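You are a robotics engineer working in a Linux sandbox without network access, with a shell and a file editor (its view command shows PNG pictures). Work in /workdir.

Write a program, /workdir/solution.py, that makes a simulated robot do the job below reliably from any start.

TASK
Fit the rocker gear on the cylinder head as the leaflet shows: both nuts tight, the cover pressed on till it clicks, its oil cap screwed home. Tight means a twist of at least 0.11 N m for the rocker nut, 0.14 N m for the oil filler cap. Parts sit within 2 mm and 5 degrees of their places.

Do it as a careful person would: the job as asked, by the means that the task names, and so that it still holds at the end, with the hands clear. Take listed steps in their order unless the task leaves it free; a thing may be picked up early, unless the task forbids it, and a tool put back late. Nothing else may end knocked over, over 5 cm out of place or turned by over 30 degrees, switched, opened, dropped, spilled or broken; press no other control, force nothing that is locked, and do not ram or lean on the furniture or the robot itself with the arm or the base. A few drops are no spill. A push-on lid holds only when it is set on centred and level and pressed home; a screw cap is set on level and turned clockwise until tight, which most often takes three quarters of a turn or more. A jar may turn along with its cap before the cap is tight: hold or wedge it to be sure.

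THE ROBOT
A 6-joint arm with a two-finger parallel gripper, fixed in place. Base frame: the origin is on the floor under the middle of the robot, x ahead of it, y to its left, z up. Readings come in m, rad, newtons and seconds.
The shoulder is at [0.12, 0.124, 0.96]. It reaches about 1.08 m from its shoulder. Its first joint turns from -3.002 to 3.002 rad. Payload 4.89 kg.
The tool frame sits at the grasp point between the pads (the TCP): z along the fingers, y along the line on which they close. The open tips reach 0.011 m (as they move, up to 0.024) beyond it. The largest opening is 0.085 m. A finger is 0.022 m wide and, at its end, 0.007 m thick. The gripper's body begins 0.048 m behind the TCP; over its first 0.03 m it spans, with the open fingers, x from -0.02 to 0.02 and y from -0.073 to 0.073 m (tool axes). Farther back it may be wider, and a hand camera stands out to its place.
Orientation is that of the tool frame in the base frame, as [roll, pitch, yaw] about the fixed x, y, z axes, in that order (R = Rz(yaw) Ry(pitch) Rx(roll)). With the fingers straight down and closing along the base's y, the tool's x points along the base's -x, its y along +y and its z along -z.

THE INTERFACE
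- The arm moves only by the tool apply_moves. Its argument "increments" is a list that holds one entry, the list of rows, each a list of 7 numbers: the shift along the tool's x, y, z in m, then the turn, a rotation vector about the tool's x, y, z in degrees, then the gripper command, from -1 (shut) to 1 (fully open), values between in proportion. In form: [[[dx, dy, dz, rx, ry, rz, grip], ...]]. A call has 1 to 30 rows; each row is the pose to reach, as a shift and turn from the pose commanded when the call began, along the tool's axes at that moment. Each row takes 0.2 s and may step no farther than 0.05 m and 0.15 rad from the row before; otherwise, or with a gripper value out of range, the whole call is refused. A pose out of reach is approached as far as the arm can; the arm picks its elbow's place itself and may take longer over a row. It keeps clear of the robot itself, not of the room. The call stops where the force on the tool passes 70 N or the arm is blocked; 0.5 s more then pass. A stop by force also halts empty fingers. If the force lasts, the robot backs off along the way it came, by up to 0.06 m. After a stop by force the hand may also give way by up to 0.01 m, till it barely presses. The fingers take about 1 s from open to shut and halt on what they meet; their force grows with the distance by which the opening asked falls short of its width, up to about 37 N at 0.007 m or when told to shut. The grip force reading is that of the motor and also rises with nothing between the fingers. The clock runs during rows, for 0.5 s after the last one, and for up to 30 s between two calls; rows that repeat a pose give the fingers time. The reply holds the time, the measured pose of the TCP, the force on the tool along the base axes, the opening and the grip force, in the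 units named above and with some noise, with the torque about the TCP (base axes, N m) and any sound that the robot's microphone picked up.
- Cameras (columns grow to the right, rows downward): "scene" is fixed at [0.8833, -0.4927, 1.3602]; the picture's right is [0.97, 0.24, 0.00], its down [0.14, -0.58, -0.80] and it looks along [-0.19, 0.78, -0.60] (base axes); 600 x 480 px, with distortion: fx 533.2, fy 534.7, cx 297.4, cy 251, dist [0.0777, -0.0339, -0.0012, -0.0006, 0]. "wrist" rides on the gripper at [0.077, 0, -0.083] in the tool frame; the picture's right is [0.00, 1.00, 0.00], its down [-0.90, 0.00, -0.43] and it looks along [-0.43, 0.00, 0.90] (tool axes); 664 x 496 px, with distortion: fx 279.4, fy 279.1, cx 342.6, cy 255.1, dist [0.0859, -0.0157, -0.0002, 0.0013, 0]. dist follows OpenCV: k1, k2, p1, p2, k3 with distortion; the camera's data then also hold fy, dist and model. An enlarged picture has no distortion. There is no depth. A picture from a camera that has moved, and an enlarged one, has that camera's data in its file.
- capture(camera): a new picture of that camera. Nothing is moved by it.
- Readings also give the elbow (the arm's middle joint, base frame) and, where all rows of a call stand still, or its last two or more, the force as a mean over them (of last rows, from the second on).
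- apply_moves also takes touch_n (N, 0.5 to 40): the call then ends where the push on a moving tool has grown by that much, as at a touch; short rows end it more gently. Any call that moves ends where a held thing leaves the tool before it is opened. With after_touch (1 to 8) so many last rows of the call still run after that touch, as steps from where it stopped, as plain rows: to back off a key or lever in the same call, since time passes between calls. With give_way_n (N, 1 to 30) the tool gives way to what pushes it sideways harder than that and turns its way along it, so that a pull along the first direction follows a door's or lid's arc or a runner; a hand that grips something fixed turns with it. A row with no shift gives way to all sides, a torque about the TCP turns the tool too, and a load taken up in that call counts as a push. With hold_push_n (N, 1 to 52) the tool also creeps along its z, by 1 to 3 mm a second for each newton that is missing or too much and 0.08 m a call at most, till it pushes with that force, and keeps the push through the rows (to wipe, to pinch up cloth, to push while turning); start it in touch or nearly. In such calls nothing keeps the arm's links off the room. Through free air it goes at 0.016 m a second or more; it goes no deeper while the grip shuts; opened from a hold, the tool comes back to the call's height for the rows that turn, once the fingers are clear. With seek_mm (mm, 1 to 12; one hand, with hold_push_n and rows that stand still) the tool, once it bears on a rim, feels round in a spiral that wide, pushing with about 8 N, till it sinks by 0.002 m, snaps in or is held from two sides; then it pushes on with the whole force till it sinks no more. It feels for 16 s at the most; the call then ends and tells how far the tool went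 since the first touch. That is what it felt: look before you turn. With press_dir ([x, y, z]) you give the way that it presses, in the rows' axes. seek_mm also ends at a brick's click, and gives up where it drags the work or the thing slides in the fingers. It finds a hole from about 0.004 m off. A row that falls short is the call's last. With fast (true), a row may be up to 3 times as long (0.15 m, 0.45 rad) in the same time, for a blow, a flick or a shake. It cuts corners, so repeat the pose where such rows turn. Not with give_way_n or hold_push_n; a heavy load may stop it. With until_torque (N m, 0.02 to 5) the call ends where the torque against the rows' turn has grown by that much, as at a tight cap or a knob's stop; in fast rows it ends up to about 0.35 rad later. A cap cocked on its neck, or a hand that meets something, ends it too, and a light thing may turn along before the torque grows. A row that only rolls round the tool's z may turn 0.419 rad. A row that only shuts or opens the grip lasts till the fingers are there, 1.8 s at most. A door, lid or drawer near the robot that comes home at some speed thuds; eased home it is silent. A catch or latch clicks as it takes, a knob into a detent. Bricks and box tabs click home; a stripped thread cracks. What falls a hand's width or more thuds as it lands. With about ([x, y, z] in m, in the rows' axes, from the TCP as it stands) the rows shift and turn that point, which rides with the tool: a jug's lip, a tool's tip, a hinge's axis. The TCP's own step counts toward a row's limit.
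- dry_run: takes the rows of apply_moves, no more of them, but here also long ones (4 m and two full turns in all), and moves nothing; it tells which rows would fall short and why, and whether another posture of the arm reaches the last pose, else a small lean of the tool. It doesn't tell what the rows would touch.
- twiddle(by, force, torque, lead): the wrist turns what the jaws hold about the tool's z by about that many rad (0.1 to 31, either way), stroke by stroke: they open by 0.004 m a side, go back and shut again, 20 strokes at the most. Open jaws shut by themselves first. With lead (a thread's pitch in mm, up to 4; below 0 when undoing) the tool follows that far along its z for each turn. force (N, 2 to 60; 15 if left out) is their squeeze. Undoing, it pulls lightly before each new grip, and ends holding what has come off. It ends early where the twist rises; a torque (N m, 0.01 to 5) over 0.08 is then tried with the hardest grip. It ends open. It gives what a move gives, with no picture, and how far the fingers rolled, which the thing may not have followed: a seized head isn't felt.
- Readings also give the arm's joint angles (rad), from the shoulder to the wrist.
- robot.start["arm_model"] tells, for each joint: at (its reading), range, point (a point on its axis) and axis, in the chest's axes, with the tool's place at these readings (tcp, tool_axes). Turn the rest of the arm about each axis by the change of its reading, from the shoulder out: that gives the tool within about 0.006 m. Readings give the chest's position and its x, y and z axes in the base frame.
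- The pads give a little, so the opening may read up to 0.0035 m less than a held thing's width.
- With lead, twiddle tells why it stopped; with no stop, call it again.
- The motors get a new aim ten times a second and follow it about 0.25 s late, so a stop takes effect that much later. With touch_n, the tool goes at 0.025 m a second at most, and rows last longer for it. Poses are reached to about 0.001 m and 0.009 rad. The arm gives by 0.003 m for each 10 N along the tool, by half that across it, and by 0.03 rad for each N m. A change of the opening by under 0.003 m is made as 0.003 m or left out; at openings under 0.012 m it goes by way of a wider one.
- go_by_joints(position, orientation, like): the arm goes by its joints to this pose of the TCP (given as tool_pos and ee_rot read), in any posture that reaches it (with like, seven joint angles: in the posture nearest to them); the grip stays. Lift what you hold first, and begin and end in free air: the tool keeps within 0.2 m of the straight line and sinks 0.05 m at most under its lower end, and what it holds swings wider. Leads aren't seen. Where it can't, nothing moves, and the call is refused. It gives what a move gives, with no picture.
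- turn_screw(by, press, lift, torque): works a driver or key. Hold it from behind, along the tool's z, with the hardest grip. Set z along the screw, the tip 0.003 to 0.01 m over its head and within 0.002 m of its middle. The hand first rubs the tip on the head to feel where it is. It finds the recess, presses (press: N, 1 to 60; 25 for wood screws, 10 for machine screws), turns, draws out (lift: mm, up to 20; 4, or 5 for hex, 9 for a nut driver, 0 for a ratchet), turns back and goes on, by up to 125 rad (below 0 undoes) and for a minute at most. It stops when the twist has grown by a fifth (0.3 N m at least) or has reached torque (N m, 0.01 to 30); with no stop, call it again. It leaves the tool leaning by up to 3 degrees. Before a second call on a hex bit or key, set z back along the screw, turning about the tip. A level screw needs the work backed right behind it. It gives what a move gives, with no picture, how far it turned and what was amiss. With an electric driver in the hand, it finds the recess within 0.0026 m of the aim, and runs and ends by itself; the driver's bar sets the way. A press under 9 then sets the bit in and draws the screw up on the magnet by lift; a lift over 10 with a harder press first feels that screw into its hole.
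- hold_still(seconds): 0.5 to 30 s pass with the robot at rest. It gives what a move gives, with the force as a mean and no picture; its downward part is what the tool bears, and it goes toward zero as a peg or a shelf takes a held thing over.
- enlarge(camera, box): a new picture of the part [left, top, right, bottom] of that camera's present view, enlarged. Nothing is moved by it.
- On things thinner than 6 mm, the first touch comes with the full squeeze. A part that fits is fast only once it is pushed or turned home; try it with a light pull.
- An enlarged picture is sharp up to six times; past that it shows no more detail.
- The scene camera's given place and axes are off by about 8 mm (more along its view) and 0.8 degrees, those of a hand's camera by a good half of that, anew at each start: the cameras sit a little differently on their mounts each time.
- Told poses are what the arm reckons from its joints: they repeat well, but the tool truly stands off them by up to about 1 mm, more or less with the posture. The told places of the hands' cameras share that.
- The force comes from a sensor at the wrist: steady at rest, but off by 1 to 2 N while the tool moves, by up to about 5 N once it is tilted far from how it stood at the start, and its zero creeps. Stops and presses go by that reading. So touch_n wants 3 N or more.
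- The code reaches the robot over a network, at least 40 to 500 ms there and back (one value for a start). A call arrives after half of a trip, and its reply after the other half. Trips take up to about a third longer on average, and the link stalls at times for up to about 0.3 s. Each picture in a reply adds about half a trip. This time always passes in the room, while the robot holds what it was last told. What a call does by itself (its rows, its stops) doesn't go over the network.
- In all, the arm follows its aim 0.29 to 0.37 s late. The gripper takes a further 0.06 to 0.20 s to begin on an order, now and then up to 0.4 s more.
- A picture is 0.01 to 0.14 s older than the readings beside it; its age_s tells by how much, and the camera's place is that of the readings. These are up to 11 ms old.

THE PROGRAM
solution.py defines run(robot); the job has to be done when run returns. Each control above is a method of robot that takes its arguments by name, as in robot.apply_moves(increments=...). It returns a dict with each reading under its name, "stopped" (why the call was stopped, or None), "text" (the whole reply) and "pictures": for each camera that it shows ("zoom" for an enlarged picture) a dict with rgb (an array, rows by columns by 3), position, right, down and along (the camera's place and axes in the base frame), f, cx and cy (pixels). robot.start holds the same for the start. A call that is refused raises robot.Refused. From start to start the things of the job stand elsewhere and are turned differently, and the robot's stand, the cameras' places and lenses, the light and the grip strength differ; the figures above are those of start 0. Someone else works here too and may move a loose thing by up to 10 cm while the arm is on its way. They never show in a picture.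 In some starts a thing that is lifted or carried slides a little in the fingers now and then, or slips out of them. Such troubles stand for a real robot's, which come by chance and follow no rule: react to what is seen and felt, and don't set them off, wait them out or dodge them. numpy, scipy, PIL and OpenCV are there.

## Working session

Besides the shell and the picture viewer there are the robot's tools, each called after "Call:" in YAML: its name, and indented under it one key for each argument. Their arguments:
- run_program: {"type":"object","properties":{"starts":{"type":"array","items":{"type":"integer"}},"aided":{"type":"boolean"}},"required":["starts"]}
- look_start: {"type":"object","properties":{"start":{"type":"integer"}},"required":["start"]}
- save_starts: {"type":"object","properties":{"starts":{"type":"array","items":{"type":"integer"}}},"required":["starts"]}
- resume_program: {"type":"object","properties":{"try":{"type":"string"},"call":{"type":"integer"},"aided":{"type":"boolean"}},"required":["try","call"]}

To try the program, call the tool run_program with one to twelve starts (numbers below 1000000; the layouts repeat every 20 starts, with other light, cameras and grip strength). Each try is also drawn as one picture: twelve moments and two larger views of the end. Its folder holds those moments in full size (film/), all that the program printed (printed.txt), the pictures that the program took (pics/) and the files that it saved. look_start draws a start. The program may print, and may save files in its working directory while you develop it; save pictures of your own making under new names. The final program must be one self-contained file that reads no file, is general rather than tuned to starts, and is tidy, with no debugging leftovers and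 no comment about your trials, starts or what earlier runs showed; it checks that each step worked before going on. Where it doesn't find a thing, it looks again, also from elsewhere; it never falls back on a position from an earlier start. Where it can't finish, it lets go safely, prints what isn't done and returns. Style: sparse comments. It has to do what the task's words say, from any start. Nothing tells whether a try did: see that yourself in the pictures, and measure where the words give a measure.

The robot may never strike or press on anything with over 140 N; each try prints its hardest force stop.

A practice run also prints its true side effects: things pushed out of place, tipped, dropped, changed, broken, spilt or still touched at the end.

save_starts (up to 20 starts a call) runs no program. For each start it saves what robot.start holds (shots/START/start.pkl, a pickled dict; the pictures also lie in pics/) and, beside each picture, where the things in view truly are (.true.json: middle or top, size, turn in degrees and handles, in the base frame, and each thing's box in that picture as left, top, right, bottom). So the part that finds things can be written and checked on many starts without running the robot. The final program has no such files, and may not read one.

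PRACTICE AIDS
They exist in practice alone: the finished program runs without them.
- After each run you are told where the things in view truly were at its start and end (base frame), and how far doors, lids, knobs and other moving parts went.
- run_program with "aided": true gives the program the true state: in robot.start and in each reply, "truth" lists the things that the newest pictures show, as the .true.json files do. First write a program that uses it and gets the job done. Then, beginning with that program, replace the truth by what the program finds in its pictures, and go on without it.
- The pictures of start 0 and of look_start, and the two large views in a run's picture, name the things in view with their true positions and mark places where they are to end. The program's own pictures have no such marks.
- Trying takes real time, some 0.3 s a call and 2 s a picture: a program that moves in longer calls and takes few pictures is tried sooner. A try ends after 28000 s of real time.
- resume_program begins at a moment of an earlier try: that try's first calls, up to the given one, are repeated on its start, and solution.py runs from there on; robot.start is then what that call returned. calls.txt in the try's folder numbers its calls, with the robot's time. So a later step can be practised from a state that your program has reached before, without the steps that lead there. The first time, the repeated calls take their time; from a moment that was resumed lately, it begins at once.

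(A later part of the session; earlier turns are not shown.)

```bash
cd /workdir; cat src/c_view.py src/d_arm.py
```

```text
# ---------------------------------------------------------------- pictures and edge fitting

def hidden(points, eye, things):
    hid = np.zeros(len(points), bool)
    for model, place in things:
        if hid.all():
            break
        back = inv(place)
        rest, origin = apply(back, points[~hid]), apply(back, eye)
        centre = rest.mean(0)
        ray = origin - centre
        nearest = centre + ray * np.clip((model.middle - centre) @ ray / (ray @ ray), 0, 1)
        if norm(nearest - model.middle) < model.radius + norm(rest - centre, axis=1).max():
            hid[~hid] = model.hides(rest, origin, model.halo)
    return hid


class View:
    """A picture with its camera; `mount` corrects the camera's told pose."""

    def __init__(self, picture, mount=None):
        self.rgb = picture["rgb"]
        self.size = np.array(self.rgb.shape[1::-1])
        axes = np.array([picture["right"], picture["down"], picture["along"]], float).T
        self.told = pose(picture["position"], Rotation.from_matrix(axes).as_matrix())
        self.f = np.array([picture["f"], picture.get("fy", picture["f"])])
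        self.c = np.array([picture["cx"], picture["cy"]])
        self.dist = np.array(picture.get("dist", np.zeros(5)), float)
        self.tool, self.framed, self.hand = None, None, []
        self.slopes, self.maps = {}, {}
        self.correct(np.eye(4) if mount is None else mount)

    def correct(self, mount):
        self.T = self.told @ mount
        self.eye = self.T[:3, 3]

    def project(self, points, T=None):
        T = self.T if T is None else T
        q = (np.asarray(points) - T[:3, 3]) @ T[:3, :3]
        xy = q[..., :2] / np.maximum(q[..., 2:], 1e-3)
        if self.dist.any():
            k1, k2, p1, p2, _ = self.dist
            x, y = xy[..., 0], xy[..., 1]
            r2 = np.minimum(x * x + y * y, 3.0)
            k = 1 + k1 * r2 + k2 * r2 * r2
            xy = np.stack([x * k + 2 * p1 * x * y + p2 * (r2 + 2 * x * x),
                           y * k + p1 * (r2 + 2 * y * y) + 2 * p2 * x * y], -1)
        return xy * self.f + self.c

    def motion(self, points):
        """How each point's pixel moves as the point shifts along x, y and z."""
        return (self.project(points[:, None] + 1e-5 * np.eye(3)) - self.project(points)[:, None]).swapaxes(1, 2) / 1e-5

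    def rays(self, pixels):
        xy = (np.asarray(pixels, float).reshape(-1, 1, 2) - self.c) / self.f
        if self.dist.any():
            xy = cv2.undistortPoints(xy, np.eye(3), self.dist)
        return np.c_[xy[:, 0], np.ones(len(xy))] @ self.T[:3, :3].T

    def on_level(self, pixels, z):
        rays = self.rays(pixels)
        return self.eye + rays * ((z - self.eye[2]) / np.minimum(rays[:, 2], -1e-3))[:, None]

    def within(self, pixels, border=3):
        return ((pixels > border) & (pixels < self.size - 1 - border)).all(-1)

    def scale(self, point):
        return self.f[0] / max((point - self.eye) @ self.T[:3, 2], 0.05)

    def slope(self, blur):
        """Colour gradients of the picture's logarithm, scaled so that a step gives its height."""
        if blur not in self.slopes:
            image = np.log(cv2.GaussianBlur(self.rgb.astype(np.float32), (0, 0), blur) + 25)
            gain = 2.5 * np.hypot(blur, 0.9) / 8
            self.slopes[blur] = [cv2.Sobel(image, cv2.CV_32F, k, 1 - k) * np.float32(gain) for k in (1, 0)]
        return self.slopes[blur]

    def edge_strength(self, pixels, normals, blur):
        """How strong an edge runs square to the normals at the pixels (points by steps by 2)."""
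        gx, gy = (cv2.remap(g, pixels.astype(np.float32), None, cv2.INTER_LINEAR) for g in self.slope(blur))
        nx, ny = normals[:, 0, None, None], normals[:, 1, None, None]
        across = norm(gx * nx + gy * ny, axis=-1)
        along = norm(gy * nx - gx * ny, axis=-1)
        return across, across * np.clip(1.15 - 1.6 * along / (across + 1e-6), 0, 1)

    def outline(self, model, T, others=(), step=None):
        """The model's visible edge points with their pixels and their normals in the picture."""
        points, ways = model.edge_points(apply(inv(T), self.eye), step)
        world = apply(T, points)
        pixels = self.project(world)
        keep = self.within(pixels)
        keep[keep] = ~hidden(world[keep], self.eye, list(others) + self.hand)
        ahead = self.project(world + 1e-4 * ways @ T[:3, :3].T) - pixels
        length = norm(ahead, axis=1)
        keep &= length > 0.3e-4 * self.scale(apply(T, model.middle))
        return points[keep], pixels[keep], ahead[keep][:, ::-1] * (1, -1) / length[keep, None]

    def match(self, model, T, reach, others=()):
        """For each edge point, the nearest good edge in the picture within reach (m)."""
        scale = self.scale(apply(T, model.middle))
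        reach = max(reach * scale, 2.5)
        blur = 0.8 if reach < 9 else 1.5 if reach < 22 else 2.5
        points, pixels, normals = self.outline(model, T, others, max(model.step, 2.5 / scale))
        if not len(points):
            return points, normals, np.zeros(0), np.zeros(0)
        steps = np.linspace(-reach, reach, 2 * int(min(reach * 1.5, 24)) + 1)
        raw, good = self.edge_strength(pixels[:, None] + steps[:, None] * normals[:, None], normals, blur)
        peak = (raw[:, 1:-1] >= raw[:, :-2]) & (raw[:, 1:-1] > raw[:, 2:])
        good = good[:, 1:-1]
        merit = peak * good / (good + 0.15) * np.exp(-1.2 * (steps[1:-1] / reach) ** 2)
        k, rows = merit.argmax(1), np.arange(len(points))
        before, at, after = raw[rows, k], raw[rows, k + 1], raw[rows, k + 2]
        fine = np.clip(0.5 * (before - after) / np.minimum(before - 2 * at + after, -1e-9), -0.5, 0.5)
        offset = steps[k + 1] + fine * (steps[1] - steps[0])
        weight = np.clip((good[rows, k] - 0.03) / 0.09, 0, 1) * peak[rows, k]
        return points, normals / scale, weight, offset / scale

    def edge_maps(self, shrink):
        """For eight directions, where edges run that way, in the picture made smaller by shrink."""
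        if shrink not in self.maps:
            size = np.round(self.size / shrink).astype(int)
            image = cv2.resize(self.rgb.astype(np.float32), tuple(size), interpolation=cv2.INTER_AREA)
            image = np.log(cv2.GaussianBlur(image, (0, 0), 0.6) + 25)
            gx, gy = (cv2.Scharr(image, cv2.CV_32F, k, 1 - k) / 14 for k in (1, 0))
            a, b = (gx * gx - gy * gy).sum(2), (2 * gx * gy).sum(2)
            height, way = np.sqrt(np.hypot(a, b)), np.arctan2(b, a)
            height = np.maximum(height - 0.5 * cv2.blur(height, (5, 5)) - 0.015, 0)
            height = height / (height + 0.06)
            maps = np.zeros((8, size[1] + 2, size[0] + 2), np.float32)
            for k in range(8):
                m = height * np.maximum(np.cos(way - k * np.pi / 4), 0).astype(np.float32) ** 2
                m = cv2.GaussianBlur(cv2.dilate(m, np.ones((3, 3))), (0, 0), 0.9)
                maps[k, 1:-1, 1:-1] = m - 0.6 * cv2.blur(m, (17, 17))
            self.maps[shrink] = maps, size / self.size
        return self.maps[shrink]

    def slide(self, model, T, shifts, grain, others):
        """The summed edge evidence for the model at each shift, and the number of points summed."""
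        points, pixels, normals = self.outline(model, T, others, max(model.length.sum() / 260, grain))
        if not len(points):
            return np.zeros(len(shifts)), 0
        world = apply(T, points)
        maps, zoom = self.edge_maps(max(1.0, round(grain * self.scale(world.mean(0)) / 0.75) / 2))
        moves = (self.motion(world) * zoom[:, None]).astype(np.float32) @ shifts.T.astype(np.float32)
        u, v = (moves + ((pixels + 0.5) * zoom + 1).astype(np.float32)[..., None]).astype(int).swapaxes(0, 1)
        way = np.rint(np.arctan2(normals[:, 1], normals[:, 0]) * 8 / np.pi).astype(int) % 8
        return maps[way[:, None], v.clip(0, maps.shape[1] - 1), u.clip(0, maps.shape[2] - 1)].sum(0), len(pixels)


# quality: the share of the edge points that lie on edges; weakest: that share for the direction in which it is least
Fit = namedtuple("Fit", "T quality weakest points")


def spread(shift, tilt, axes=np.eye(3)):
    """A pose's weight as a guess, from its errors along (mm) and about (degrees) the axes."""
    W = np.zeros((6, 6))
    W[:3, :3] = axes @ np.diag((np.ones(3) * shift * MM) ** -2.0) @ axes.T
    W[3:, 3:] = axes @ np.diag(rad(np.ones(3) * tilt) ** -2.0) @ axes.T
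    return W


FREE = spread(20, 30)


def edge_equations(view, model, T, reach, others):
    points, normals, weight, offset = view.match(model, T, reach, others)
    world = apply(T, points)
    pull = (view.motion(world) * normals[..., None]).sum(1)
    near = max(model.rough, 1.0 / view.scale(apply(T, model.middle)))
    good = weight * np.exp(-0.5 * (offset / near) ** 2)
    return world, pull, offset, weight * min(1, 300 / max(len(points), 1)), good


def solve(J, offset, weight, reach, W, away):
    x = np.zeros(J.shape[1])
    for _ in range(4):
        w = weight / (1 + ((J @ x - offset) / (0.4 * reach)) ** 2) ** 2 / (0.2 * MM + 0.3 * reach) ** 2
        x = np.linalg.solve(J.T @ (J * w[:, None]) + W, J.T @ (w * offset) + W @ away)
    return x


def fit(model, T, views, W=FREE, others=(), reaches=(2, 1.4, 1, 0.7, 0.5, 0.4), guess=None):
    """Moves the model till its edges lie on those in the pictures; guess pulls with weight W."""
    guess = T if guess is None else guess
    for reach in np.array(reaches) * MM:
        world, pull, offset, weight, good = map(np.concatenate, zip(*[edge_equations(v, model, T, reach, others) for v in views]))
        J = np.c_[pull, np.cross(world - T[:3, 3], pull)]
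        T = nudged(T, solve(J, offset, weight, reach, W, gap(T, guess)))
    quality = good.sum() / max(len(good), 25)
    shares = np.linalg.solve(pull.T @ pull + 3 * np.eye(3), pull.T @ (pull * good[:, None]) + 3 * quality * np.eye(3))
    return Fit(T, quality, np.linalg.eigvals(shares).real.min(), len(good))


def fit_mount(things, views, mount, reaches, free=None):
    """Fits the camera's true place on its mount to known things; with the weight `free`, the
    first thing's pose too."""
    things = list(things)
    start = things[0][1]
    W = np.zeros((12, 12))
    W[:6, :6], W[6:, 6:] = spread(0.01, 0.001) if free is None else free, spread(10, 1)
    for reach in np.array(reaches) * MM:
        rows, quality = [], []
        for view in views:
            view.correct(mount)
            for k, (model, T) in enumerate(things):
                world, pull, offset, weight, good = edge_equations(view, model, T, reach, things[:k] + things[k + 1:])
                axes = view.told[:3, :3]
                rows.append(np.c_[pull * (k == 0), np.cross(world - T[:3, 3], pull) * (k == 0),
                                  -pull @ axes, -np.cross(world - view.eye, pull) @ axes, offset, weight])
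                if k == 0:
                    quality.append(good.sum() / max(len(good), 25))
        rows = np.vstack(rows)
        x = solve(rows[:, :12], rows[:, 12], rows[:, 13], reach, W,
                  np.r_[gap(things[0][1], start), gap(mount, np.eye(4))])
        things[0], mount = (things[0][0], nudged(things[0][1], x[:6])), nudged(mount, x[6:])
    for view in views:
        view.correct(mount)
    return mount, things[0][1], quality


def grid(x, y, z, step, axes=np.eye(3)):
    """Shifts of up to x, y, z mm along the axes."""
    spans = [np.arange(-int(r / s), int(r / s) + 1) * s for r, s in zip((x, y, z), np.ones(3) * step)]
    return np.stack(np.meshgrid(*spans), -1).reshape(-1, 3) * MM @ axes.T


def search(model, poses, views, shifts, grain, others=(), keep=4):
    """The best of the poses, each at the shift where the pictures bear it out most."""
    found = []
    for T in poses:
        sums, counts = zip(*[view.slide(model, T, shifts, grain * MM, others) for view in views])
        score = sum(sums) / (sum(counts) + 12 * len(views))
        found.append((score.max(), moved(T, shifts[score.argmax()])))
    return sorted(found, key=lambda f: -f[0])[:keep]


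# ---------------------------------------------------------------- the arm

class Trouble(Exception):
    pass


class Stuck(Exception):
    """A trouble that another try won't mend."""


CAMERA = pose((0.077, 0, -0.083), turn((0, -np.arcsin(0.43), 0)) @ turn((0, 0, np.pi / 2)))
WIDEST = 0.085
ROLL_LIMIT = 2.9
Posture = namedtuple("Posture", "stretch rear roll level joints")


class Arm:
    def __init__(self, robot):
        self.robot = robot
        model = robot.start["arm_model"]
        point, axis = np.array(model["point"]) + robot.start["chest position"], np.array(model["axis"])
        self.base = point[0]
        self.upper, self.fore = (norm(np.cross(point[b] - point[a], axis[1])) for a, b in ((1, 3), (3, 4)))
        self.side = (point[5] - point[0]) @ axis[1]
        self.wrist = abs((point[6] - point[5]) @ axis[5])
        self.hand = (np.add(model["tcp"], robot.start["chest position"]) - point[5]) @ axis[6]
        self.grip, self.holding, self.heard = 1.0, False, ""
        self.lens, self.mount = View(robot.start["pictures"]["wrist"]), np.eye(4)
        self.read(robot.start)
        self.aim = self.tool
        self.bias = self.lens.told[:3, 3] - (self.tool @ CAMERA)[:3, 3]

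    def read(self, reply):
        self.reply = reply
        self.tool = pose(reply["tool_pos"], Rotation.from_euler("xyz", reply["ee_rot"]).as_matrix())
        self.force, self.opening = np.array(reply["force"]), reply["opening"]
        self.heard += reply["text"].partition("heard:")[2]
        return reply

    def posture(self, T):
        """For tool poses: the share of the arm's length that they need, how far the upper arm leans back,
        the last joint's angle, the tool's x where that angle is zero, and the places of the wrist's joints."""
        z = T[..., :3, 2]
        knuckle = T[..., :3, 3] - self.hand * z
        d = knuckle - self.base
        reach = np.maximum(np.hypot(d[..., 0], d[..., 1]), self.side)
        heading = np.arctan2(d[..., 1], d[..., 0]) - np.arcsin(self.side / reach)
        hinge = np.stack([-np.sin(heading), np.cos(heading), 0 * heading], -1)
        level = np.cross(hinge, z)
        level = level / np.maximum(norm(level, axis=-1, keepdims=True), 1e-9)
        wrist = knuckle + self.wrist * level
        d = wrist - self.side * hinge - self.base
        span = norm(d, axis=-1)
        bend = np.arccos(np.clip((self.upper ** 2 + span ** 2 - self.fore ** 2) / (2 * self.upper * span), -1, 1))
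        rear = bend - np.arctan2((d * np.cross(hinge, UP)).sum(-1), d[..., 2])
        roll = np.arctan2(-(T[..., :3, 1] * level).sum(-1), (T[..., :3, 0] * level).sum(-1))
        return Posture(span / (self.upper + self.fore), rear, roll, level, np.stack([knuckle, wrist, d + self.base], -2))

    def strain(self, T):
        """What a tool pose costs; infinite where the arm can't take it."""
        stretch, rear, roll, _, _ = self.posture(T)
        lean = np.arccos(np.clip(-T[..., 2, 2], -1, 1))
        cost = (0.6 * lean ** 2 + 0.03 * roll ** 2 + np.maximum(np.abs(roll) - 2.6, 0)
                + 25 * np.maximum(stretch - 0.965, 0) + 5 * np.maximum(rear, 0))
        return np.where((stretch < 0.992) & (rear < rad(10)) & (np.abs(roll) < ROLL_LIMIT) & (lean < rad(56)), cost, np.inf)

    def rolled(self, place, z, roll):
        level = self.posture(pose(place, np.c_[z, z, z])).level
        x = turn(z * roll) @ level
        return pose(place, np.c_[x, np.cross(z, x), z])

    def within_reach(self, T):
        """T, drawn towards the robot as far as the arm needs."""
        inward = unit((self.base - T[:3, 3]) * (1, 1, 0))
        for _ in range(200):
            if self.posture(T).stretch < 0.994:
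                break
            T = moved(T, inward * 0.003)
        return T

    def line(self, A, B, step=0.04):
        """Poses from A to B, turning the way that the last joint allows."""
        roll_a, roll_b = self.posture(A).roll, self.posture(B).roll
        lean = turn_of(swing(A[:3, 2], B[:3, 2]))
        count = int(np.ceil(max(norm(B[:3, 3] - A[:3, 3]) / step, (abs(roll_b - roll_a) + norm(lean)) / 0.13, 1)))
        while True:
            poses = [self.rolled(A[:3, 3] + s * (B[:3, 3] - A[:3, 3]), turn(s * lean) @ A[:3, 2],
                                 roll_a + s * (roll_b - roll_a)) for s in np.arange(1, count + 1) / count]
            if max(norm(gap(a, b)[3:]) for a, b in zip([A] + poses, poses)) < 0.145:
                return poses
            count += 1 + count // 8

    def follow(self, poses, **options):
        """Sends the poses as rows. Returns whether a touch or a twist that was asked for ended it."""
        for k in range(0, len(poses), 30):
            steps = [inv(self.aim) @ T for T in poses[k:k + 30]]
            rows = [[float(v) for v in (*S[:3, 3], *np.degrees(turn_of(S[:3, :3])), self.grip)] for S in steps]
            reply = self.read(self.robot.apply_moves(increments=[rows], **options))
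            self.aim = poses[k:k + 30][-1]
            off = gap(self.aim, self.tool)
            if reply["stopped"] or "out of reach" in reply["text"]:
                self.aim = self.tool
            elif norm(self.force) < 4:
                self.aim = nudged(self.aim, 0.3 * off)
            why = reply["stopped"] or ""
            if self.holding and ("left" in why or "slip" in why or self.opening < (self.grip + 1) * WIDEST / 2 + 0.0007):
                self.holding = False
                raise Trouble("the part left the fingers")
            if "as was asked" in why:
                return True
            if why or "out of reach" in reply["text"]:
                raise Trouble("the arm was stopped: " + (why or "out of reach"))
        return False

    def go(self, *targets, step=0.04, rest=1, **options):
        poses = [self.aim]
        for T in targets:
            poses += [self.within_reach(P) for P in self.line(poses[-1], T, step)]
        return self.follow(poses[1:] + poses[-1:] * rest, **options)

    def shift(self, by, **options):
        return self.go(moved(self.aim, by), **options)

    def close_in(self, T, point, way, strides=(4, 2.7, 1.3, 0), **options):
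        """Comes to T along way in short strides, correcting a point of the tool after each."""
        for stride in strides:
            target = moved(T, way * stride * MM)
            if self.go(target, step=0.005, rest=2, **options):
                return True
            self.aim = moved(self.aim, 0.4 * (apply(self.tool, point) - apply(self.aim, point)))
        return False

    def jaws(self, opening):
        self.grip = float(np.clip(2 * opening / WIDEST - 1, -1, 1))
        self.follow([self.aim] * 3)

    def call(self, name, **arguments):
        reply = self.read(getattr(self.robot, name)(**arguments))
        self.aim = self.tool
        return reply

    def picture(self, points=None):
        """A picture from the hand's camera, enlarged to show the points if they are given."""
        size, reply = self.lens.size, None
        if points is not None:
            pixels = self.lens.project(points, self.tool @ CAMERA @ self.mount)
            low, high = np.clip(pixels.min(0), 0, size), np.clip(pixels.max(0), 0, size)
            half = size / 2 * max(((high - low) / size).max() * 1.06, 1 / 6)
            if half[0] < 0.42 * size[0]:
                middle = np.clip((low + high) / 2, half, size - half)
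                reply = self.robot.enlarge(camera="wrist", box=[int(v) for v in (*(middle - half), *(middle + half))])
        reply = reply or self.robot.capture(camera="wrist")
        if "tool_pos" in reply:
            self.read(reply)
        view = View(reply["pictures"].get("zoom") or reply["pictures"]["wrist"])
        self.bias = 0.85 * self.bias + 0.15 * (view.told[:3, 3] - (self.tool @ CAMERA)[:3, 3])
        view.told = moved(view.told, -self.bias)
        view.tool, view.framed = view.told @ inv(CAMERA), points
        view.hand = [(hand_model(round(self.opening / MM)), view.tool)]
        view.correct(self.mount)
        return view

    def scene(self):
        return View(self.robot.capture(camera="scene")["pictures"]["scene"])
```

```bash
cd /workdir; cat src/e_bench.py src/f_look.py
```

```text
# ---------------------------------------------------------------- the bench and the ways about it

class Thing:
    def __init__(self, kind, T):
        self.kind, self.model, self.T = kind, kind.model, T
        self.step, self.lost = None, False
        self.rests = kind.rests if kind is ROCKER_NUT else kind.rests[:1]

    @property
    def middle(self):
        return apply(self.T, self.model.middle)


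Plan = namedtuple("Plan", "grasp pick goal spare")
CARRY_HEIGHT, CARRY_STEP = 0.035, 0.02


def distances(points, solids, far=0.03):
    centre = points.mean(0)
    radius = norm(points - centre, axis=1).max()
    least = np.full(len(points), far)
    for model, T in solids:
        if norm(apply(T, model.middle) - centre) < radius + model.radius + far:
            least = np.minimum(least, model.distance(apply(inv(T), points), far))
    return least


def clearance(points, solids, slack=0.0):
    return (distances(points, solids, 0.03 + np.max(slack)) - slack).min()


def way_up(tool):
    """The steepest way out of a grasp that keeps the pads in their planes."""
    return unit(UP - tool[:3, 1] * tool[2, 1])


def lowest(model, T):
    return apply(T, model.corners)[:, 2].min()


def stood(model, R, place):
    """The model turned by R, its middle over place and its lowest point on it."""
    T = pose(place - R @ model.middle, R)
    return moved(T, UP * (place[2] - lowest(model, T)))


def spun(T, count):
    return [T @ flat(0, 0, 0, 2 * np.pi * k / count) for k in range(count)]


class Bench:
    def __init__(self, robot):
        self.arm = Arm(robot)
        self.board = self.head = None
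        self.things, self.references = [], []
        self.held = self.in_hand = None

    def solids(self, *without):
        fixed = [(ROOM, self.board), (BOARD, self.board), (HEAD, self.head)]
        parts = [(t.model, t.T) for t in self.things if not t.lost and t is not self.held and t not in without]
        return [(model, T) for model, T in fixed + parts if T is not None]

    def room(self, tool, opening, solids):
        """The hand's and the wrist's clearance; more is asked of them the farther from the fingertips."""
        skin = hand_skin(round(opening / MM))
        slack = 0.06 * np.maximum(-skin[:, 2] - 0.01, 0)
        return min(clearance(apply(tool, skin), solids, slack),
                   clearance(self.arm.posture(tool).joints, solids[:1], 0.07))

    def room_to_grip(self, tool, width, spare, solids):
        rise = way_up(tool)
        least = self.room(tool, width, solids)
        for height in (0, 0.008, 0.02, 0.04):
            if least > 0:
                least = min(least, self.room(moved(tool, rise * height), width + 2 * spare, solids) + height / 10)
        return least

    def travel(self, goal):
        """Takes the empty hand to a pose in free air, over whatever stands between."""
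        arm, solids = self.arm, self.solids()
        start = arm.aim
        level = max(start[2, 3], goal[2, 3])
        if norm(goal[:2, 3] - start[:2, 3]) > 0.17:
            level = max(level, self.board[2, 3] + 0.125)
        for level in level + np.arange(0, 0.3, 0.015):
            a, b = (moved(T, UP * (level - T[2, 3])) for T in (start, goal))
            if all(self.room(arm.within_reach(T), arm.opening, solids) > 0.012 for T in arm.line(a, b, 0.012)):
                break
        arm.go(a, b, goal)

    def carry(self, goal):
        """Takes the held part to a pose, unhurried and no higher than what stands between asks for."""
        arm, solids, skin = self.arm, self.solids(), self.held.model.skin(6)

        def height(T):
            T = moved(T, UP * (self.board[2, 3] + CARRY_HEIGHT - lowest(self.held.model, T @ self.in_hand)))
            while min(self.room(T, arm.opening, solids), clearance(apply(T @ self.in_hand, skin), solids)) < 0.014:
                T = moved(T, UP * 0.008)
            return T[2, 3]

        way = [arm.aim] + [arm.within_reach(T) for T in arm.line(arm.aim, goal, CARRY_STEP)]
        heights = np.pad([height(T) for T in way], 1, "edge")
        heights = np.max([heights[:-2], heights[1:-1], heights[2:]], 0)
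        arm.go(*[moved(T, UP * (z - T[2, 3])) for T, z in zip(way, heights)], goal, step=CARRY_STEP * 1.01)

    def plan(self, thing, goals, lift, square=False):
        """The best grasp that suits the part both where it lies and at one of the goals."""
        arm, kind = self.arm, thing.kind
        solids = self.solids(thing)

        def strain(tools, outermost, floor, rise):
            raised = tools.copy()
            raised[..., 2, 3] += rise
            above = (tools[..., None, 2, :] * outermost).sum(-1).min(-1) > min(floor, self.board[2, 3]) + 0.0008
            return np.where(above, np.maximum(arm.strain(tools), arm.strain(raised)), np.inf)

        picks = thing.T @ kind.holds
        first = kind.costs + strain(picks, kind.outermost, lowest(thing.model, thing.T), 0.04)
        if square:
            first[[not g.square for g in kind.grasps]] = np.inf
        usable = np.flatnonzero(np.isfinite(first))
        costs = first[usable, None] + strain(np.array(goals)[None] @ kind.tools[usable, None],
                                             kind.outermost[usable, None], np.inf, lift)
        at_pick, at_goal, best, least = {}, {}, None, np.inf
        for index in np.argsort(costs, axis=None):
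            row, column = divmod(index, len(goals))
            if costs[row, column] >= least or len(at_pick) + len(at_goal) > (60 if best else 400):
                break
            grasp, pick = kind.grasps[usable[row]], picks[usable[row]]
            if row not in at_pick:
                at_pick[row] = max((min(self.room_to_grip(pick, grasp.width, spare, solids), 0.7 * spare), spare)
                                   for spare in (0.008, 0.004))
            room, spare = at_pick[row]
            if room < 0.0008:
                continue
            put = goals[column] @ grasp.tool
            key = tuple(np.round(put[:3].ravel(), 3))
            if key not in at_goal:
                at_goal[key] = self.room_to_grip(put, grasp.width, 0.004, solids)
            room = min(room, at_goal[key])
            cost = costs[row, column] + 600 * max(0.0025 - room, 0)
            if room >= 0.0008 and cost < least:
                best, least = Plan(grasp, pick, goals[column], spare), cost
        return best

    def free_spots(self, thing):
        """Places on the board with room all round, the handiest first."""
        spots = apply(self.board, grid(300, 120, 0, 20))
        solids = self.solids(thing)[2:]
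        stands = np.vstack([apply(self.board, s.low) for s in BOARD.solids[2:]]
                           + [apply(T, model.corners) for model, T in solids])
        room = norm(spots[:, None, :2] - stands[:, :2], axis=2).min(1) - thing.model.radius
        cost = (15 * np.maximum(0.1 - room, 0) + norm(spots - thing.middle, axis=1)
                + 4 * np.maximum(np.abs(norm((spots - self.arm.base)[:, :2], axis=1) - 0.66) - 0.1, 0))
        chosen = []
        for k in np.argsort(cost):
            if room[k] > 0.015 and all(norm(spots[k] - spot) > 0.08 for spot in chosen):
                chosen.append(spots[k])
        return chosen[:4]


# ---------------------------------------------------------------- looking

PATCH = Model(Solid(oblong(360, 380, 90), 0, 1, "t"))
DECK = np.r_[HEAD.solids[1].high * (1.2, 1.2, 1), [(0, 0, 0.125)]]
SURE, LIKELY = 0.62, 0.42


def surround(model, T, margin):
    return (apply(T, model.corners)[:, None] + grid(1, 1, 1, 1) / MM * margin).reshape(-1, 3)


def best_fit(model, found, views, W=FREE, others=()):
    return max((fit(model, T, views, W, others, (3, 2, 1.4, 1, 0.7, 0.5, 0.4)) for _, T in found),
               key=lambda f: f.quality)


def pivoted(T, point, by):
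    return pose(point, turn(by)) @ pose(-point) @ T


def levelled(model, found, views, others):
    """The fit with the part flat on a face, if it is nearly so and the pictures allow it."""
    normals = model.solids[0].normals @ found.T[:3, :3].T
    below = normals[normals[:, 2].argmin()]
    if angle(below, -UP) > rad(7):
        return found
    level = pivoted(found.T, apply(found.T, model.middle), turn_of(swing(below, -UP)))
    level = fit(model, level, views, spread(2, (0.03, 0.03, 3)), others, (1, 0.7, 0.5, 0.4))
    return level if level.quality > found.quality - 0.05 else found


def swayed(model, T, degrees):
    return [pivoted(T, apply(T, model.middle), by) for by in grid(1, 1, 1, 1) / MM * rad(degrees)]


def narrowed(model, found, views, shifts, grain, others, keep):
    """The best of the found poses, after trying each turned a little every way."""
    found = [search(model, swayed(model, T, 6), views, shifts, grain, others, 1)[0] for _, T in found]
    return sorted(found, key=lambda f: -f[0])[:keep]


def tumbled(kind, middle):
    return [pose(middle - R @ kind.model.middle, R) for R in kind.tumbles()]


class Lookout(Bench):
    def viewpoint(self, model, T, distance, earlier, others, slope=0.45):
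        """A tool pose from which the model is well seen, and from another side than before."""
        arm, solids = self.arm, self.solids()
        middle = apply(T, model.middle)
        outward = unit((middle - arm.base) * (1, 1, 0))
        roll_now = arm.posture(arm.aim).roll
        options = []
        for lean in rad((0, 20, 35)):
            for roll in rad(np.arange(-150, 151, 30)):
                R = arm.rolled(middle, outward * np.sin(lean) - UP * np.cos(lean), roll)[:3, :3]
                for slant in rad((10, 25, 38)):
                    ray = R @ (-np.sin(slant), 0, np.cos(slant))
                    apart = min([angle(ray, middle - view.eye) for view in earlier], default=1.0)
                    for farther in (0, 0.04, 0.09):
                        tool = pose(middle - (distance + farther) * ray - R @ CAMERA[:3, 3], R)
                        cost = (arm.strain(tool) + 0.15 * abs(roll - roll_now) + 4 * max(0.75 - apart, 0)
                                + 10 * farther + abs(angle(ray, -UP) - slope))
                        options.append((float(cost), tool))
        best, least = None, np.inf
        for cost, tool in sorted(options, key=lambda o: o[0]):
            if cost >= least:
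                break
            if min(self.room(tool, opening, solids) for opening in (0, WIDEST)) > 0.018:
                eye = (tool @ CAMERA)[:3, 3]
                points, ways = model.edge_points(apply(inv(T), eye), model.length.sum() / 120)
                end_on = np.abs(ways @ T[:3, :3].T @ unit(middle - eye)) > 0.93
                cost += 4 * (end_on | hidden(apply(T, points), eye, others + [(hand_model(round(arm.opening / MM)), tool)])).mean()
                if cost < least:
                    best, least = tool, cost
        if best is None:
            raise Trouble("there is nowhere to look from")
        return best

    def look(self, thing, earlier=(), margin=0.012):
        self.travel(self.viewpoint(thing.model, thing.T, 0.22, earlier, self.solids(thing)))
        return self.arm.picture(surround(thing.model, thing.T, margin))

    def view_from(self, tool, points):
        self.travel(tool)
        if self.arm.grip < 1:
            self.arm.jaws(WIDEST)
        return self.arm.picture(points)

    def overview(self, place, earlier=()):
        x, y, _ = apply(inv(self.board), place)
        T = self.board @ flat(np.clip(x, -0.36, 0.36), np.clip(y, -0.12, 0.08), 0)
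        return self.view_from(self.viewpoint(PATCH, T, 0.4, earlier, [], 0), apply(T, PATCH.corners))

    def calibrate(self):
        """Finds the head, and the hand camera's true place, from views all round the head."""
        arm, views, seen = self.arm, [], []
        outward = unit((self.head[:3, 3] - arm.base) * (1, 1, 0))
        for roll, lean, heading in ((0, 0, 0), (-75, 25, -90), (-150, 25, 0), (-75, 25, 90),
                                    (0, 20, 0), (75, 25, -90), (150, 0, 0), (75, 25, 90)):
            along = turn(UP * rad(heading)) @ outward * np.sin(rad(lean)) - UP * np.cos(rad(lean))
            middle = apply(self.head, np.array([0, 0, 0.07]))
            R = arm.rolled(middle, along, rad(roll))[:3, :3]
            ray = R @ CAMERA[:3, 2]
            tool = arm.within_reach(pose(middle - (0.22 if views else 0.27) * ray - R @ CAMERA[:3, 3], R))
            if self.room(tool, arm.opening, self.solids()) < 0.015:
                continue
            self.travel(tool)
            view = arm.picture(apply(self.head, DECK) if views else surround(HEAD, self.head, 0.03))
            turns = (0,) if views else (-3, 0, 3, 177, 180, 183)
            found = search(HEAD, [self.head @ flat(0, 0, 0, rad(a)) for a in turns], [view],
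                           grid(18, 18, 24, (1.5, 1.5, 6)), 2.0)
            found = best_fit(HEAD, found, [view], spread(20, (1, 1, 5)))
            if found.quality > 0.4:
                self.head = found.T
                views.append(view)
                seen.append(apply(inv(view.told) @ found.T, HEAD.corners[::20]))
        if len(views) < 4:
            return False

        def misfit(x):
            mount, head = nudged(np.eye(4), x[:6]), nudged(self.head, x[6:])
            return np.r_[np.ravel([apply(v.told @ mount, s) - apply(head, HEAD.corners[::20])
                                   for v, s in zip(views, seen)]), 0.5 * x[:6]]

        x = least_squares(misfit, np.zeros(12), loss="soft_l1", f_scale=0.001).x
        arm.mount, self.head, quality = fit_mount([(HEAD, nudged(self.head, x[6:]))], views, nudged(np.eye(4), x[:6]),
                                                  (2, 1.4, 1, 0.7, 0.5, 0.4, 0.4, 0.3), spread(20, (0.2, 0.2, 5)))
        return np.median(quality) > 0.5

    def restings(self, kind, place, rest):
        """The poses in which a part may lie about there, on the board, the table or over the edge."""
        x, y, _ = apply(inv(self.board), place)
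        beyond = np.abs((x, y)) - BOARD.solids[0].most[:2]
        reach = kind.model.radius + 0.012
        levels = [(np.eye(3), z) for z, possible in ((0, beyond.max() < 0.012), (-BOARD_THICKNESS * MM, beyond.max() > -0.008))
                  if possible]
        for k in (0, 1):
            if abs(beyond[k]) < reach and beyond[1 - k] < reach:
                outward = self.board[:3, k] * np.sign((x, y)[k])
                steepest = min(np.arcsin(min(BOARD_THICKNESS * MM / (0.8 * kind.model.radius), 1)), rad(40))
                levels += [(turn(np.cross(UP, outward) * a), -BOARD_THICKNESS * MM)
                           for a in np.linspace(0, steepest, int(steepest / rad(11)) + 2)[1:]]
        turns = kind.turns if abs(rest[2, 2]) > 0.99 else 1
        yaws = np.arange(0, 360 / turns, 7.5 if kind.model.radius > 0.035 else 12) if turns else [0]
        return [stood(kind.model, tip @ turn((0, 0, rad(yaw))) @ rest, np.r_[place[:2], self.board[2, 3] + z])
                for tip, z in levels for yaw in yaws]

    def credit(self, thing, found, views):
        """How far a fit is to be trusted: enough of it must show, on all sides, and it must rest on
        something without lying inside it."""
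        model, solids = thing.model, self.solids(thing)
        room = distances(apply(found.T, model.skin()), solids)
        sunk, afloat = np.sqrt(np.mean(np.maximum(-room - 0.001, 0) ** 2)), max(room.min() - 0.003, 0)
        shown = np.mean([len(v.outline(model, found.T, solids[1:])[0]) / len(model.edge_points(apply(inv(found.T), v.eye))[0])
                         for v in views])
        return 0.6 * found.quality + 0.4 * found.weakest - 300 * sunk - 30 * afloat - 2 * max(0.35 - shown, 0)

    def best_of(self, thing, found, views):
        """The most trusted fit that comes of the found poses, and its credit."""
        model, others = thing.model, self.solids(thing)[1:]
        reaches = [r for r in (3, 2) if r * MM < 0.12 * model.radius] + [1.4, 1, 0.7, 0.5, 0.4]
        fits = [levelled(model, fit(model, T, views, spread(5, 10), others, reaches), views, others) for _, T in found]
        return max(((self.credit(thing, f, views), f.T) for f in fits), key=lambda f: f[0])

    def locate(self, thing, guesses=(), needed=SURE):
        """Measures a part's pose from two sides, in doubt from three. Returns whether it is about
        where it was taken to be."""
        kind, model, others = thing.kind, thing.model, self.solids(thing)[1:]
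        views = [self.look(thing, margin=0.018)]
        views.append(self.look(thing, views, 0.018))
        found = search(model, [thing.T, *guesses], views, grid(12, 12, 12, (1, 1, 1.5)), 1.0, others, 2)
        for rest in thing.rests:
            found += search(model, self.restings(kind, thing.middle, rest), views, grid(12, 12, 1, 1), 1.0, others, 2)
        credit, T = self.best_of(thing, [(0, thing.T)] + found, views)
        if credit < SURE:
            views.append(self.look(thing, views, 0.022))
            poses = tumbled(kind, thing.middle) if model.radius < 0.03 else swayed(model, thing.T, 14) + swayed(model, T, 14)
            found = search(model, poses + list(guesses), views, grid(14, 14, 24, 2), 1.8, others, 8) + found
            found = narrowed(model, found, views, grid(3, 3, 3, 1), 1.0, others, 6)
            credit, T = self.best_of(thing, [(0, T)] + found, views)
        if credit < needed:
            return False
        T = max((T @ twin for twin in kind.twins), key=lambda P: P[2, 2])
        if not kind.turns and 0.1 < tilt_of(T) < 3:
            T = T @ flat(0, 0, 0, np.arctan2(-T[2, 0], T[2, 1]))
        thing.T, thing.lost = T, False
        return True
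```

```bash
cd /workdir; cat src/g_find.py
```

```text
# ---------------------------------------------------------------- finding

CELL = 0.002


def tints(rgb, blur=0.8):
    """Redness, yellowness and brightness, as logarithms."""
    r, g, b = np.moveaxis(np.log(cv2.GaussianBlur(rgb.astype(np.float32), (0, 0), blur) + 8), -1, 0)
    return np.stack([r - g, g - b, (r + g) / 2], -1)


def top_view(view, image, frame, half, step):
    """The image as it lies on a level plane, where that shows, and the plane's points."""
    x, y = np.meshgrid(*(np.arange(-h, h + step / 2, step) for h in half))
    points = apply(frame, np.stack([x, y, 0 * x], -1))
    pixels = view.project(points)
    shown = view.within(pixels) & ((points - view.eye) @ view.T[:3, 2] > 0.05)
    return cv2.remap(image, pixels.astype(np.float32), None, cv2.INTER_LINEAR), shown, points


def find_board(view, base):
    """The board's pose, from the oblong of its size that holds the most wood, and how well it fits."""
    tint = tints(view.rgb)
    red, yellow, light = np.moveaxis(tint - np.median(tint, (0, 1)), -1, 0)
    wood = ((yellow > 0.11) & (yellow < 0.45) & (np.abs(red - 0.5 * yellow) < 0.1) & (light > -0.6)).astype(np.uint8)
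    pixel = np.unravel_index(cv2.distanceTransform(cv2.medianBlur(wood, 15), cv2.DIST_L2, 3).argmax(), wood.shape)[::-1]
    size, found = BOARD.solids[0].most[:2] * 2 / 0.008, []
    for z in np.arange(0.5, min(1.0, view.eye[2] - 0.15), 0.02):
        centre = view.on_level([pixel], z)[0]
        votes, shown, _ = top_view(view, 2 * wood.astype(np.float32) - 1, flat(*centre), (0.8, 0.8), 0.008)
        best = -np.inf, None
        for yaw in range(0, 180, 3):
            turned = cv2.warpAffine(votes * shown, cv2.getRotationMatrix2D((100, 100), yaw, 1), votes.shape)
            inner, middle, outer = (cv2.boxFilter(turned, -1, tuple(int(s) // 2 * 2 + 1 for s in size + grow),
                                                  normalize=False, borderType=0) for grow in (-8, 0, 8))
            score = 2 * middle - outer - 0.8 * inner
            row, column = np.unravel_index(score.argmax(), score.shape)
            if score.max() > best[0]:
                best = score.max(), flat(*centre, rad(yaw)) @ flat((column - 100) * 0.008, (row - 100) * 0.008, 0)
        found.append(best)
    poses = [T for _, T in sorted(found, key=lambda f: -f[0])[:4]]
    poses = [max(spun(T, 2), key=lambda P: P[:3, 1] @ (P[:3, 3] - base)) for T in poses]
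    return max((fit(BOARD, T, [view], spread(20, (1, 1, 3)), reaches=(12, 9, 6, 4, 3, 3)) for T in poses),
               key=lambda f: f.quality, default=Fit(None, 0, 0, 0))


def ramp(x, low, high):
    return np.clip((x - low) / (high - low), 0, 1)


def likeness(tint, colour, beyond):
    """How much each cell looks like a part of that colour, from its tint beside the wood's and from
    how far beyond the board's edge it lies."""
    red, yellow, _ = np.moveaxis(tint, -1, 0)
    if colour == "red":
        return ramp(red - yellow, 0.3, 0.7)
    if colour == "yellow":
        return ramp(yellow - red, 0.15, 0.4)
    if colour == "brown":
        return ramp(red, 0.08, 0.2) * ramp(yellow, 0.05, 0.2)
    if colour == "no wood":
        return ramp(-yellow, 0.08, 0.2) * (beyond < -0.02)
    weight = (beyond > 0.006).astype(np.float32)
    for _ in range(2):
        table = cv2.blur(tint * weight[..., None], (35, 35)) / (cv2.blur(weight, (35, 35))[..., None] + 1e-6)
        weight *= np.exp(-(norm(tint - table, axis=-1) / 0.2) ** 2)
    contrast = np.fmin(np.where(beyond < 0.005, norm(tint * (3, 3, 0.6), axis=-1), 1),
                       np.where(beyond > -0.005, norm((tint - table) * (3, 3, 1.1), axis=-1), 1))
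    return ramp(contrast, 0.2, 0.7) * ramp(yellow, 0.2, 0.05) * ramp(red - yellow, 0.45, 0.3)


def bulk(model):
    return min(model.radius, 1.5 * np.ptp(model.corners, axis=0).min())


def peaks(like, points, model):
    like, places = cv2.GaussianBlur(like, (0, 0), 0.45 * bulk(model) / CELL), []
    while len(places) < 5 and like.max() > 0.12:
        places.append(points[np.unravel_index(like.argmax(), like.shape)])
        like[norm(points - places[-1], axis=-1) < 0.9 * model.radius + 0.006] = 0
    return places


def filled(like, points, eye, model, T):
    """How much more of the colour lies within the model's outline than round it."""
    near = norm(np.cross(points - eye, unit(apply(T, model.middle) - eye)), axis=-1) < 2 * model.radius
    inside = np.zeros(like.shape, np.uint8)
    inside[near] = hidden(points[near] + 0.06 * (points[near] - eye), eye, [(model, T)])
    ring = cv2.dilate(inside, np.ones((11, 11))) - cv2.dilate(inside, np.ones((3, 3)))
    return (like * inside).sum() / (inside.sum() + 1) - (like * ring).sum() / (ring.sum() + 1)


def changes(view, before, level):
    """For each pixel, how surely the view differs from an earlier one from the same place."""
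    pixels = np.stack(np.meshgrid(*map(np.arange, view.size)), -1)
    there = before.project(view.on_level(pixels, level)).reshape(pixels.shape).astype(np.float32)
    now, then = tints(view.rgb, 1.2), cv2.remap(tints(before.rgb, 1.2), there, None, cv2.INTER_LINEAR)
    then += np.median(now - then, (0, 1))
    off = np.maximum(now - cv2.dilate(then, np.ones((3, 3))), cv2.erode(then, np.ones((3, 3))) - now).clip(0)
    return ramp(norm(off * (2, 2, 1), axis=-1), 0.04, 0.12).astype(np.float32) * before.within(there)


def first_hit(eye, point, solids):
    way = np.linspace(eye, point + 0.1 * (point - eye), 200)
    return way[np.argmax(distances(way, solids) < 0.001)]


class Finder(Lookout):
    def on_bench(self, view, image):
        return top_view(view, image, self.board @ mm(0, -18, 7), (0.48, 0.2), CELL)

    def colour_map(self, view, colour, known):
        """Where on the bench a view shows the colour with no known thing to explain it."""
        tint, shown, points = self.on_bench(view, tints(view.rgb))
        below = view.eye + (points - view.eye) * (view.eye[2] - self.board[2, 3]) / (view.eye[2] - points[0, 0, 2])
        beyond = (np.abs(apply(inv(self.board), below)) - BOARD.solids[0].most)[..., :2].max(-1)
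        beyond[~shown] = np.nan
        wood = np.median(tint[beyond < -0.02], 0) if (beyond < -0.02).any() else 0
        like = (likeness(tint - wood, colour, beyond) * shown).astype(np.float32)
        explained = np.zeros(like.shape, np.uint8)
        explained[like > 0] = hidden(points[like > 0], view.eye, known + view.hand)
        return like * (1 - cv2.dilate(explained, np.ones((5, 5)))), points

    def candidates(self, thing, view, like, points, anyhow=False):
        """Scored sets of poses, one for each peak of like; anyhow: not only flat on the bench."""
        kind, model, known = thing.kind, thing.model, self.solids(thing)
        reach, grain = (model.radius - 0.6 * bulk(model)) / MM + 5, np.clip(model.radius / MM / 25, 1.0, 2.5)
        for place in peaks(like, points, model):
            place = first_hit(view.eye, place, known) + unit(view.eye - place) * 0.007 if anyhow else place
            poses = [T for rest in thing.rests for T in self.restings(kind, place, rest)]
            poses = search(model, poses, [view], grid(reach, reach, 0, grain), grain, known[1:], 12)
            poses = [(score, T) for score, T in poses if clearance(apply(T, model.skin()), known[1:]) > -0.004][:3]
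            if anyhow:
                loose = search(model, tumbled(kind, place + UP * 0.15 * model.radius), [view],
                               grid(reach, reach, 0, 1.6 * grain), 1.6 * grain, (), 6)
                poses += narrowed(model, loose, [view], grid(4, 4, 12, (grain, grain, 6)), grain, (), 3)
            fits = [best_fit(model, [found], [view], spread((5, 5, 1), 5), known[1:]) for found in poses]
            scores = [0.6 * f.quality + 0.4 * f.weakest + filled(like, points, view.eye, model, f.T) for f in fits]
            if max(scores, default=0) > 0.5:
                yield max(scores), [fits[k].T for k in np.argsort(scores)[::-1]]

    def by_colour(self, thing, view):
        return list(self.candidates(thing, view, *self.colour_map(view, thing.kind.colour, self.solids(thing)[1:])))

    def by_change(self, thing, before, had):
        """Takes an earlier picture again and looks only at what is new in it; the thing was then at had."""
        view = self.view_from(before.tool, before.framed)
        new = changes(view, before, self.board[2, 3] + 0.03)
        new[tuple(view.outline(thing.model, had, self.solids(thing)[1:], 0.5 * MM)[1].round().astype(int).T[::-1])] = 1
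        keep = cv2.GaussianBlur(cv2.dilate(new, np.ones((9, 9))), (0, 0), 2)[..., None]
        view.rgb = keep * view.rgb + (1 - keep) * cv2.GaussianBlur(view.rgb, (0, 0), 8)
        edges = ramp(norm(np.dstack(view.slope(0.8)), axis=-1), 0.1, 0.3).astype(np.float32)
        like, shown, points = self.on_bench(view, cv2.dilate(new * edges, np.ones((5, 5))))
        return list(self.candidates(thing, view, like * shown, points, True))

    def find_bench(self):
        arm = self.arm
        start = moved(arm.aim, UP * 0.08)
        for swing_by in (0.4, -0.4, 0.8, -0.8, 0):
            for camera in (arm.scene, arm.picture):
                found = find_board(camera(), arm.base)
                if found.quality > 0.5:
                    self.board = flat(*found.T[:3, 3], yaw_of(found.T))
                    return
            arm.go(moved(arm.aim, UP * (start[2, 3] - arm.aim[2, 3])), pose(arm.base, turn(UP * swing_by)) @ pose(-arm.base) @ start)
        raise Stuck("the work board isn't to be seen")

    def fit_board(self, views, reach, rise):
        found = search(BOARD, [self.board @ flat(0, 0, 0, rad(a)) for a in (-2, -1, 0, 1, 2)], views,
                       grid(reach, reach, rise, (3, 3, 7)), 4, self.solids()[2:], 3)
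        self.board = max((fit(BOARD, T, views, spread((10, 10, rise / 5 + 0.1), (0.02, 0.02, 2)), self.solids()[2:],
                              (6, 4, 3, 2, 2)) for _, T in found), key=lambda f: f.quality).T

    def find_head(self, views):
        found = []
        for view in views:
            for place in peaks(*self.colour_map(view, "no wood", []), HEAD)[:2]:
                poses = spun(flat(*place[:2], self.board[2, 3]), 48)
                poses = [T for _, T in search(HEAD, poses, [view], grid(80, 80, 0, 4), 4, keep=3)]
                found += search(HEAD, [T @ flat(0, 0, 0, rad(a)) for T in poses for a in (-3, 0, 3)], views,
                                grid(16, 16, 16, (2, 2, 8)), 3, keep=1)
        score, head = max(found, key=lambda f: f[0], default=(0, None))
        self.head = head if score > 0.2 else None

    def tiles(self):
        return [apply(self.board, (x, -0.02, 0)) for x in (-0.28, 0, 0.28)]

    def survey(self):
        self.find_bench()
        views = []
        for _ in range(3):
            views = [self.overview(place, views[k:k + 1]) for k, place in enumerate(self.tiles())]
            self.fit_board(views, 54, 49)
            self.find_head(views)
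            if self.head is not None and self.calibrate():
                break
        else:
            raise Stuck("the cylinder head can't be made out")
        for view in views:
            view.correct(self.arm.mount)
        self.board[2, 3] = self.head[2, 3]
        self.fit_board(views, 27, 0)
        shifts = grid(6, 6, 0, 0.5)
        evidence = sum(view.slide(kind.model, self.board @ T, shifts, MM, [])[0] for view in views for kind, T in ON_STANDS)
        self.board = moved(self.board, shifts[evidence.argmax()])
        self.things = [Thing(kind, self.board @ T) for kind, T in ON_STANDS]
        for kind in LOOSE:
            thing = Thing(kind, self.board)
            score, poses = max((f for view in views for f in self.by_colour(thing, view)),
                               key=lambda f: f[0], default=(0, [thing.T]))
            thing.T, thing.lost = poses[0], score < 0.9
            self.things.append(thing)

    def sightings(self, thing):
        """Candidates for a lost thing, look after look: first what has changed, then its colour about
        where it was, then all over the bench, then all that from other sides."""
        near, seen = thing.middle, {}
        yield sum((self.by_change(thing, view, had[thing]) for view, had in self.references), [])
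        places = [near] + sorted(self.tiles(), key=lambda place: norm(place - near))
        for k in 2 * list(range(len(places))):
            if k in seen:
                thing.rests = thing.kind.rests
            seen[k] = [self.overview(places[k], seen.get(k, ()))]
            yield self.by_colour(thing, seen[k][0])

    def seek(self, thing):
        last, tried = thing.T, []
        thing.lost = True
        for found in self.sightings(thing):
            for score, (thing.T, *guesses) in sorted(found, key=lambda f: -f[0])[:3]:
                if sum(norm(thing.middle - place) < 0.015 for place in tried) < 1 + (score > 1):
                    tried.append(thing.middle)
                    if self.locate(thing, guesses, LIKELY if score > 0.9 else SURE):
                        return True
        thing.T = last
        return False

    def glance(self, view, thing, reach):
        """The thing's pose in the view, within about reach (mm) of its place; None if it is plainly not there."""
        others = self.solids(thing)[1:]
        (_, T), = search(thing.model, [thing.T], [view], grid(reach, reach, 0, 0.7), 1.0, others)
        found = fit(thing.model, T, [view], spread(1.5, 3), others, (1.4, 1, 0.7))
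        return thing.T if found.points < 20 else found.T if found.quality > 0.35 else None

    def remembered(self, place):
        """An overview; the first two of a step are kept, to tell later what has changed."""
        view = self.overview(place)
        if len(self.references) < 2:
            self.references.append((view, {t: t.T for t in self.things}))
        return view

    def look_round(self, thing):
        view = self.remembered(thing.middle)
        for other in self.things:
            near = not (other is thing or other.step or other.lost) and norm(other.middle - thing.middle) < 0.2
            if near and self.glance(view, other, 3) is None and not self.locate(other):
                self.seek(other)

    def find(self, thing):
        """Measures a thing's pose, and makes sure of what lies round it."""
        self.look_round(thing)
        if thing.lost or not self.locate(thing):
            if not self.seek(thing):
                raise Stuck("the %s isn't to be found" % thing.kind.name)
            self.look_round(thing)
```

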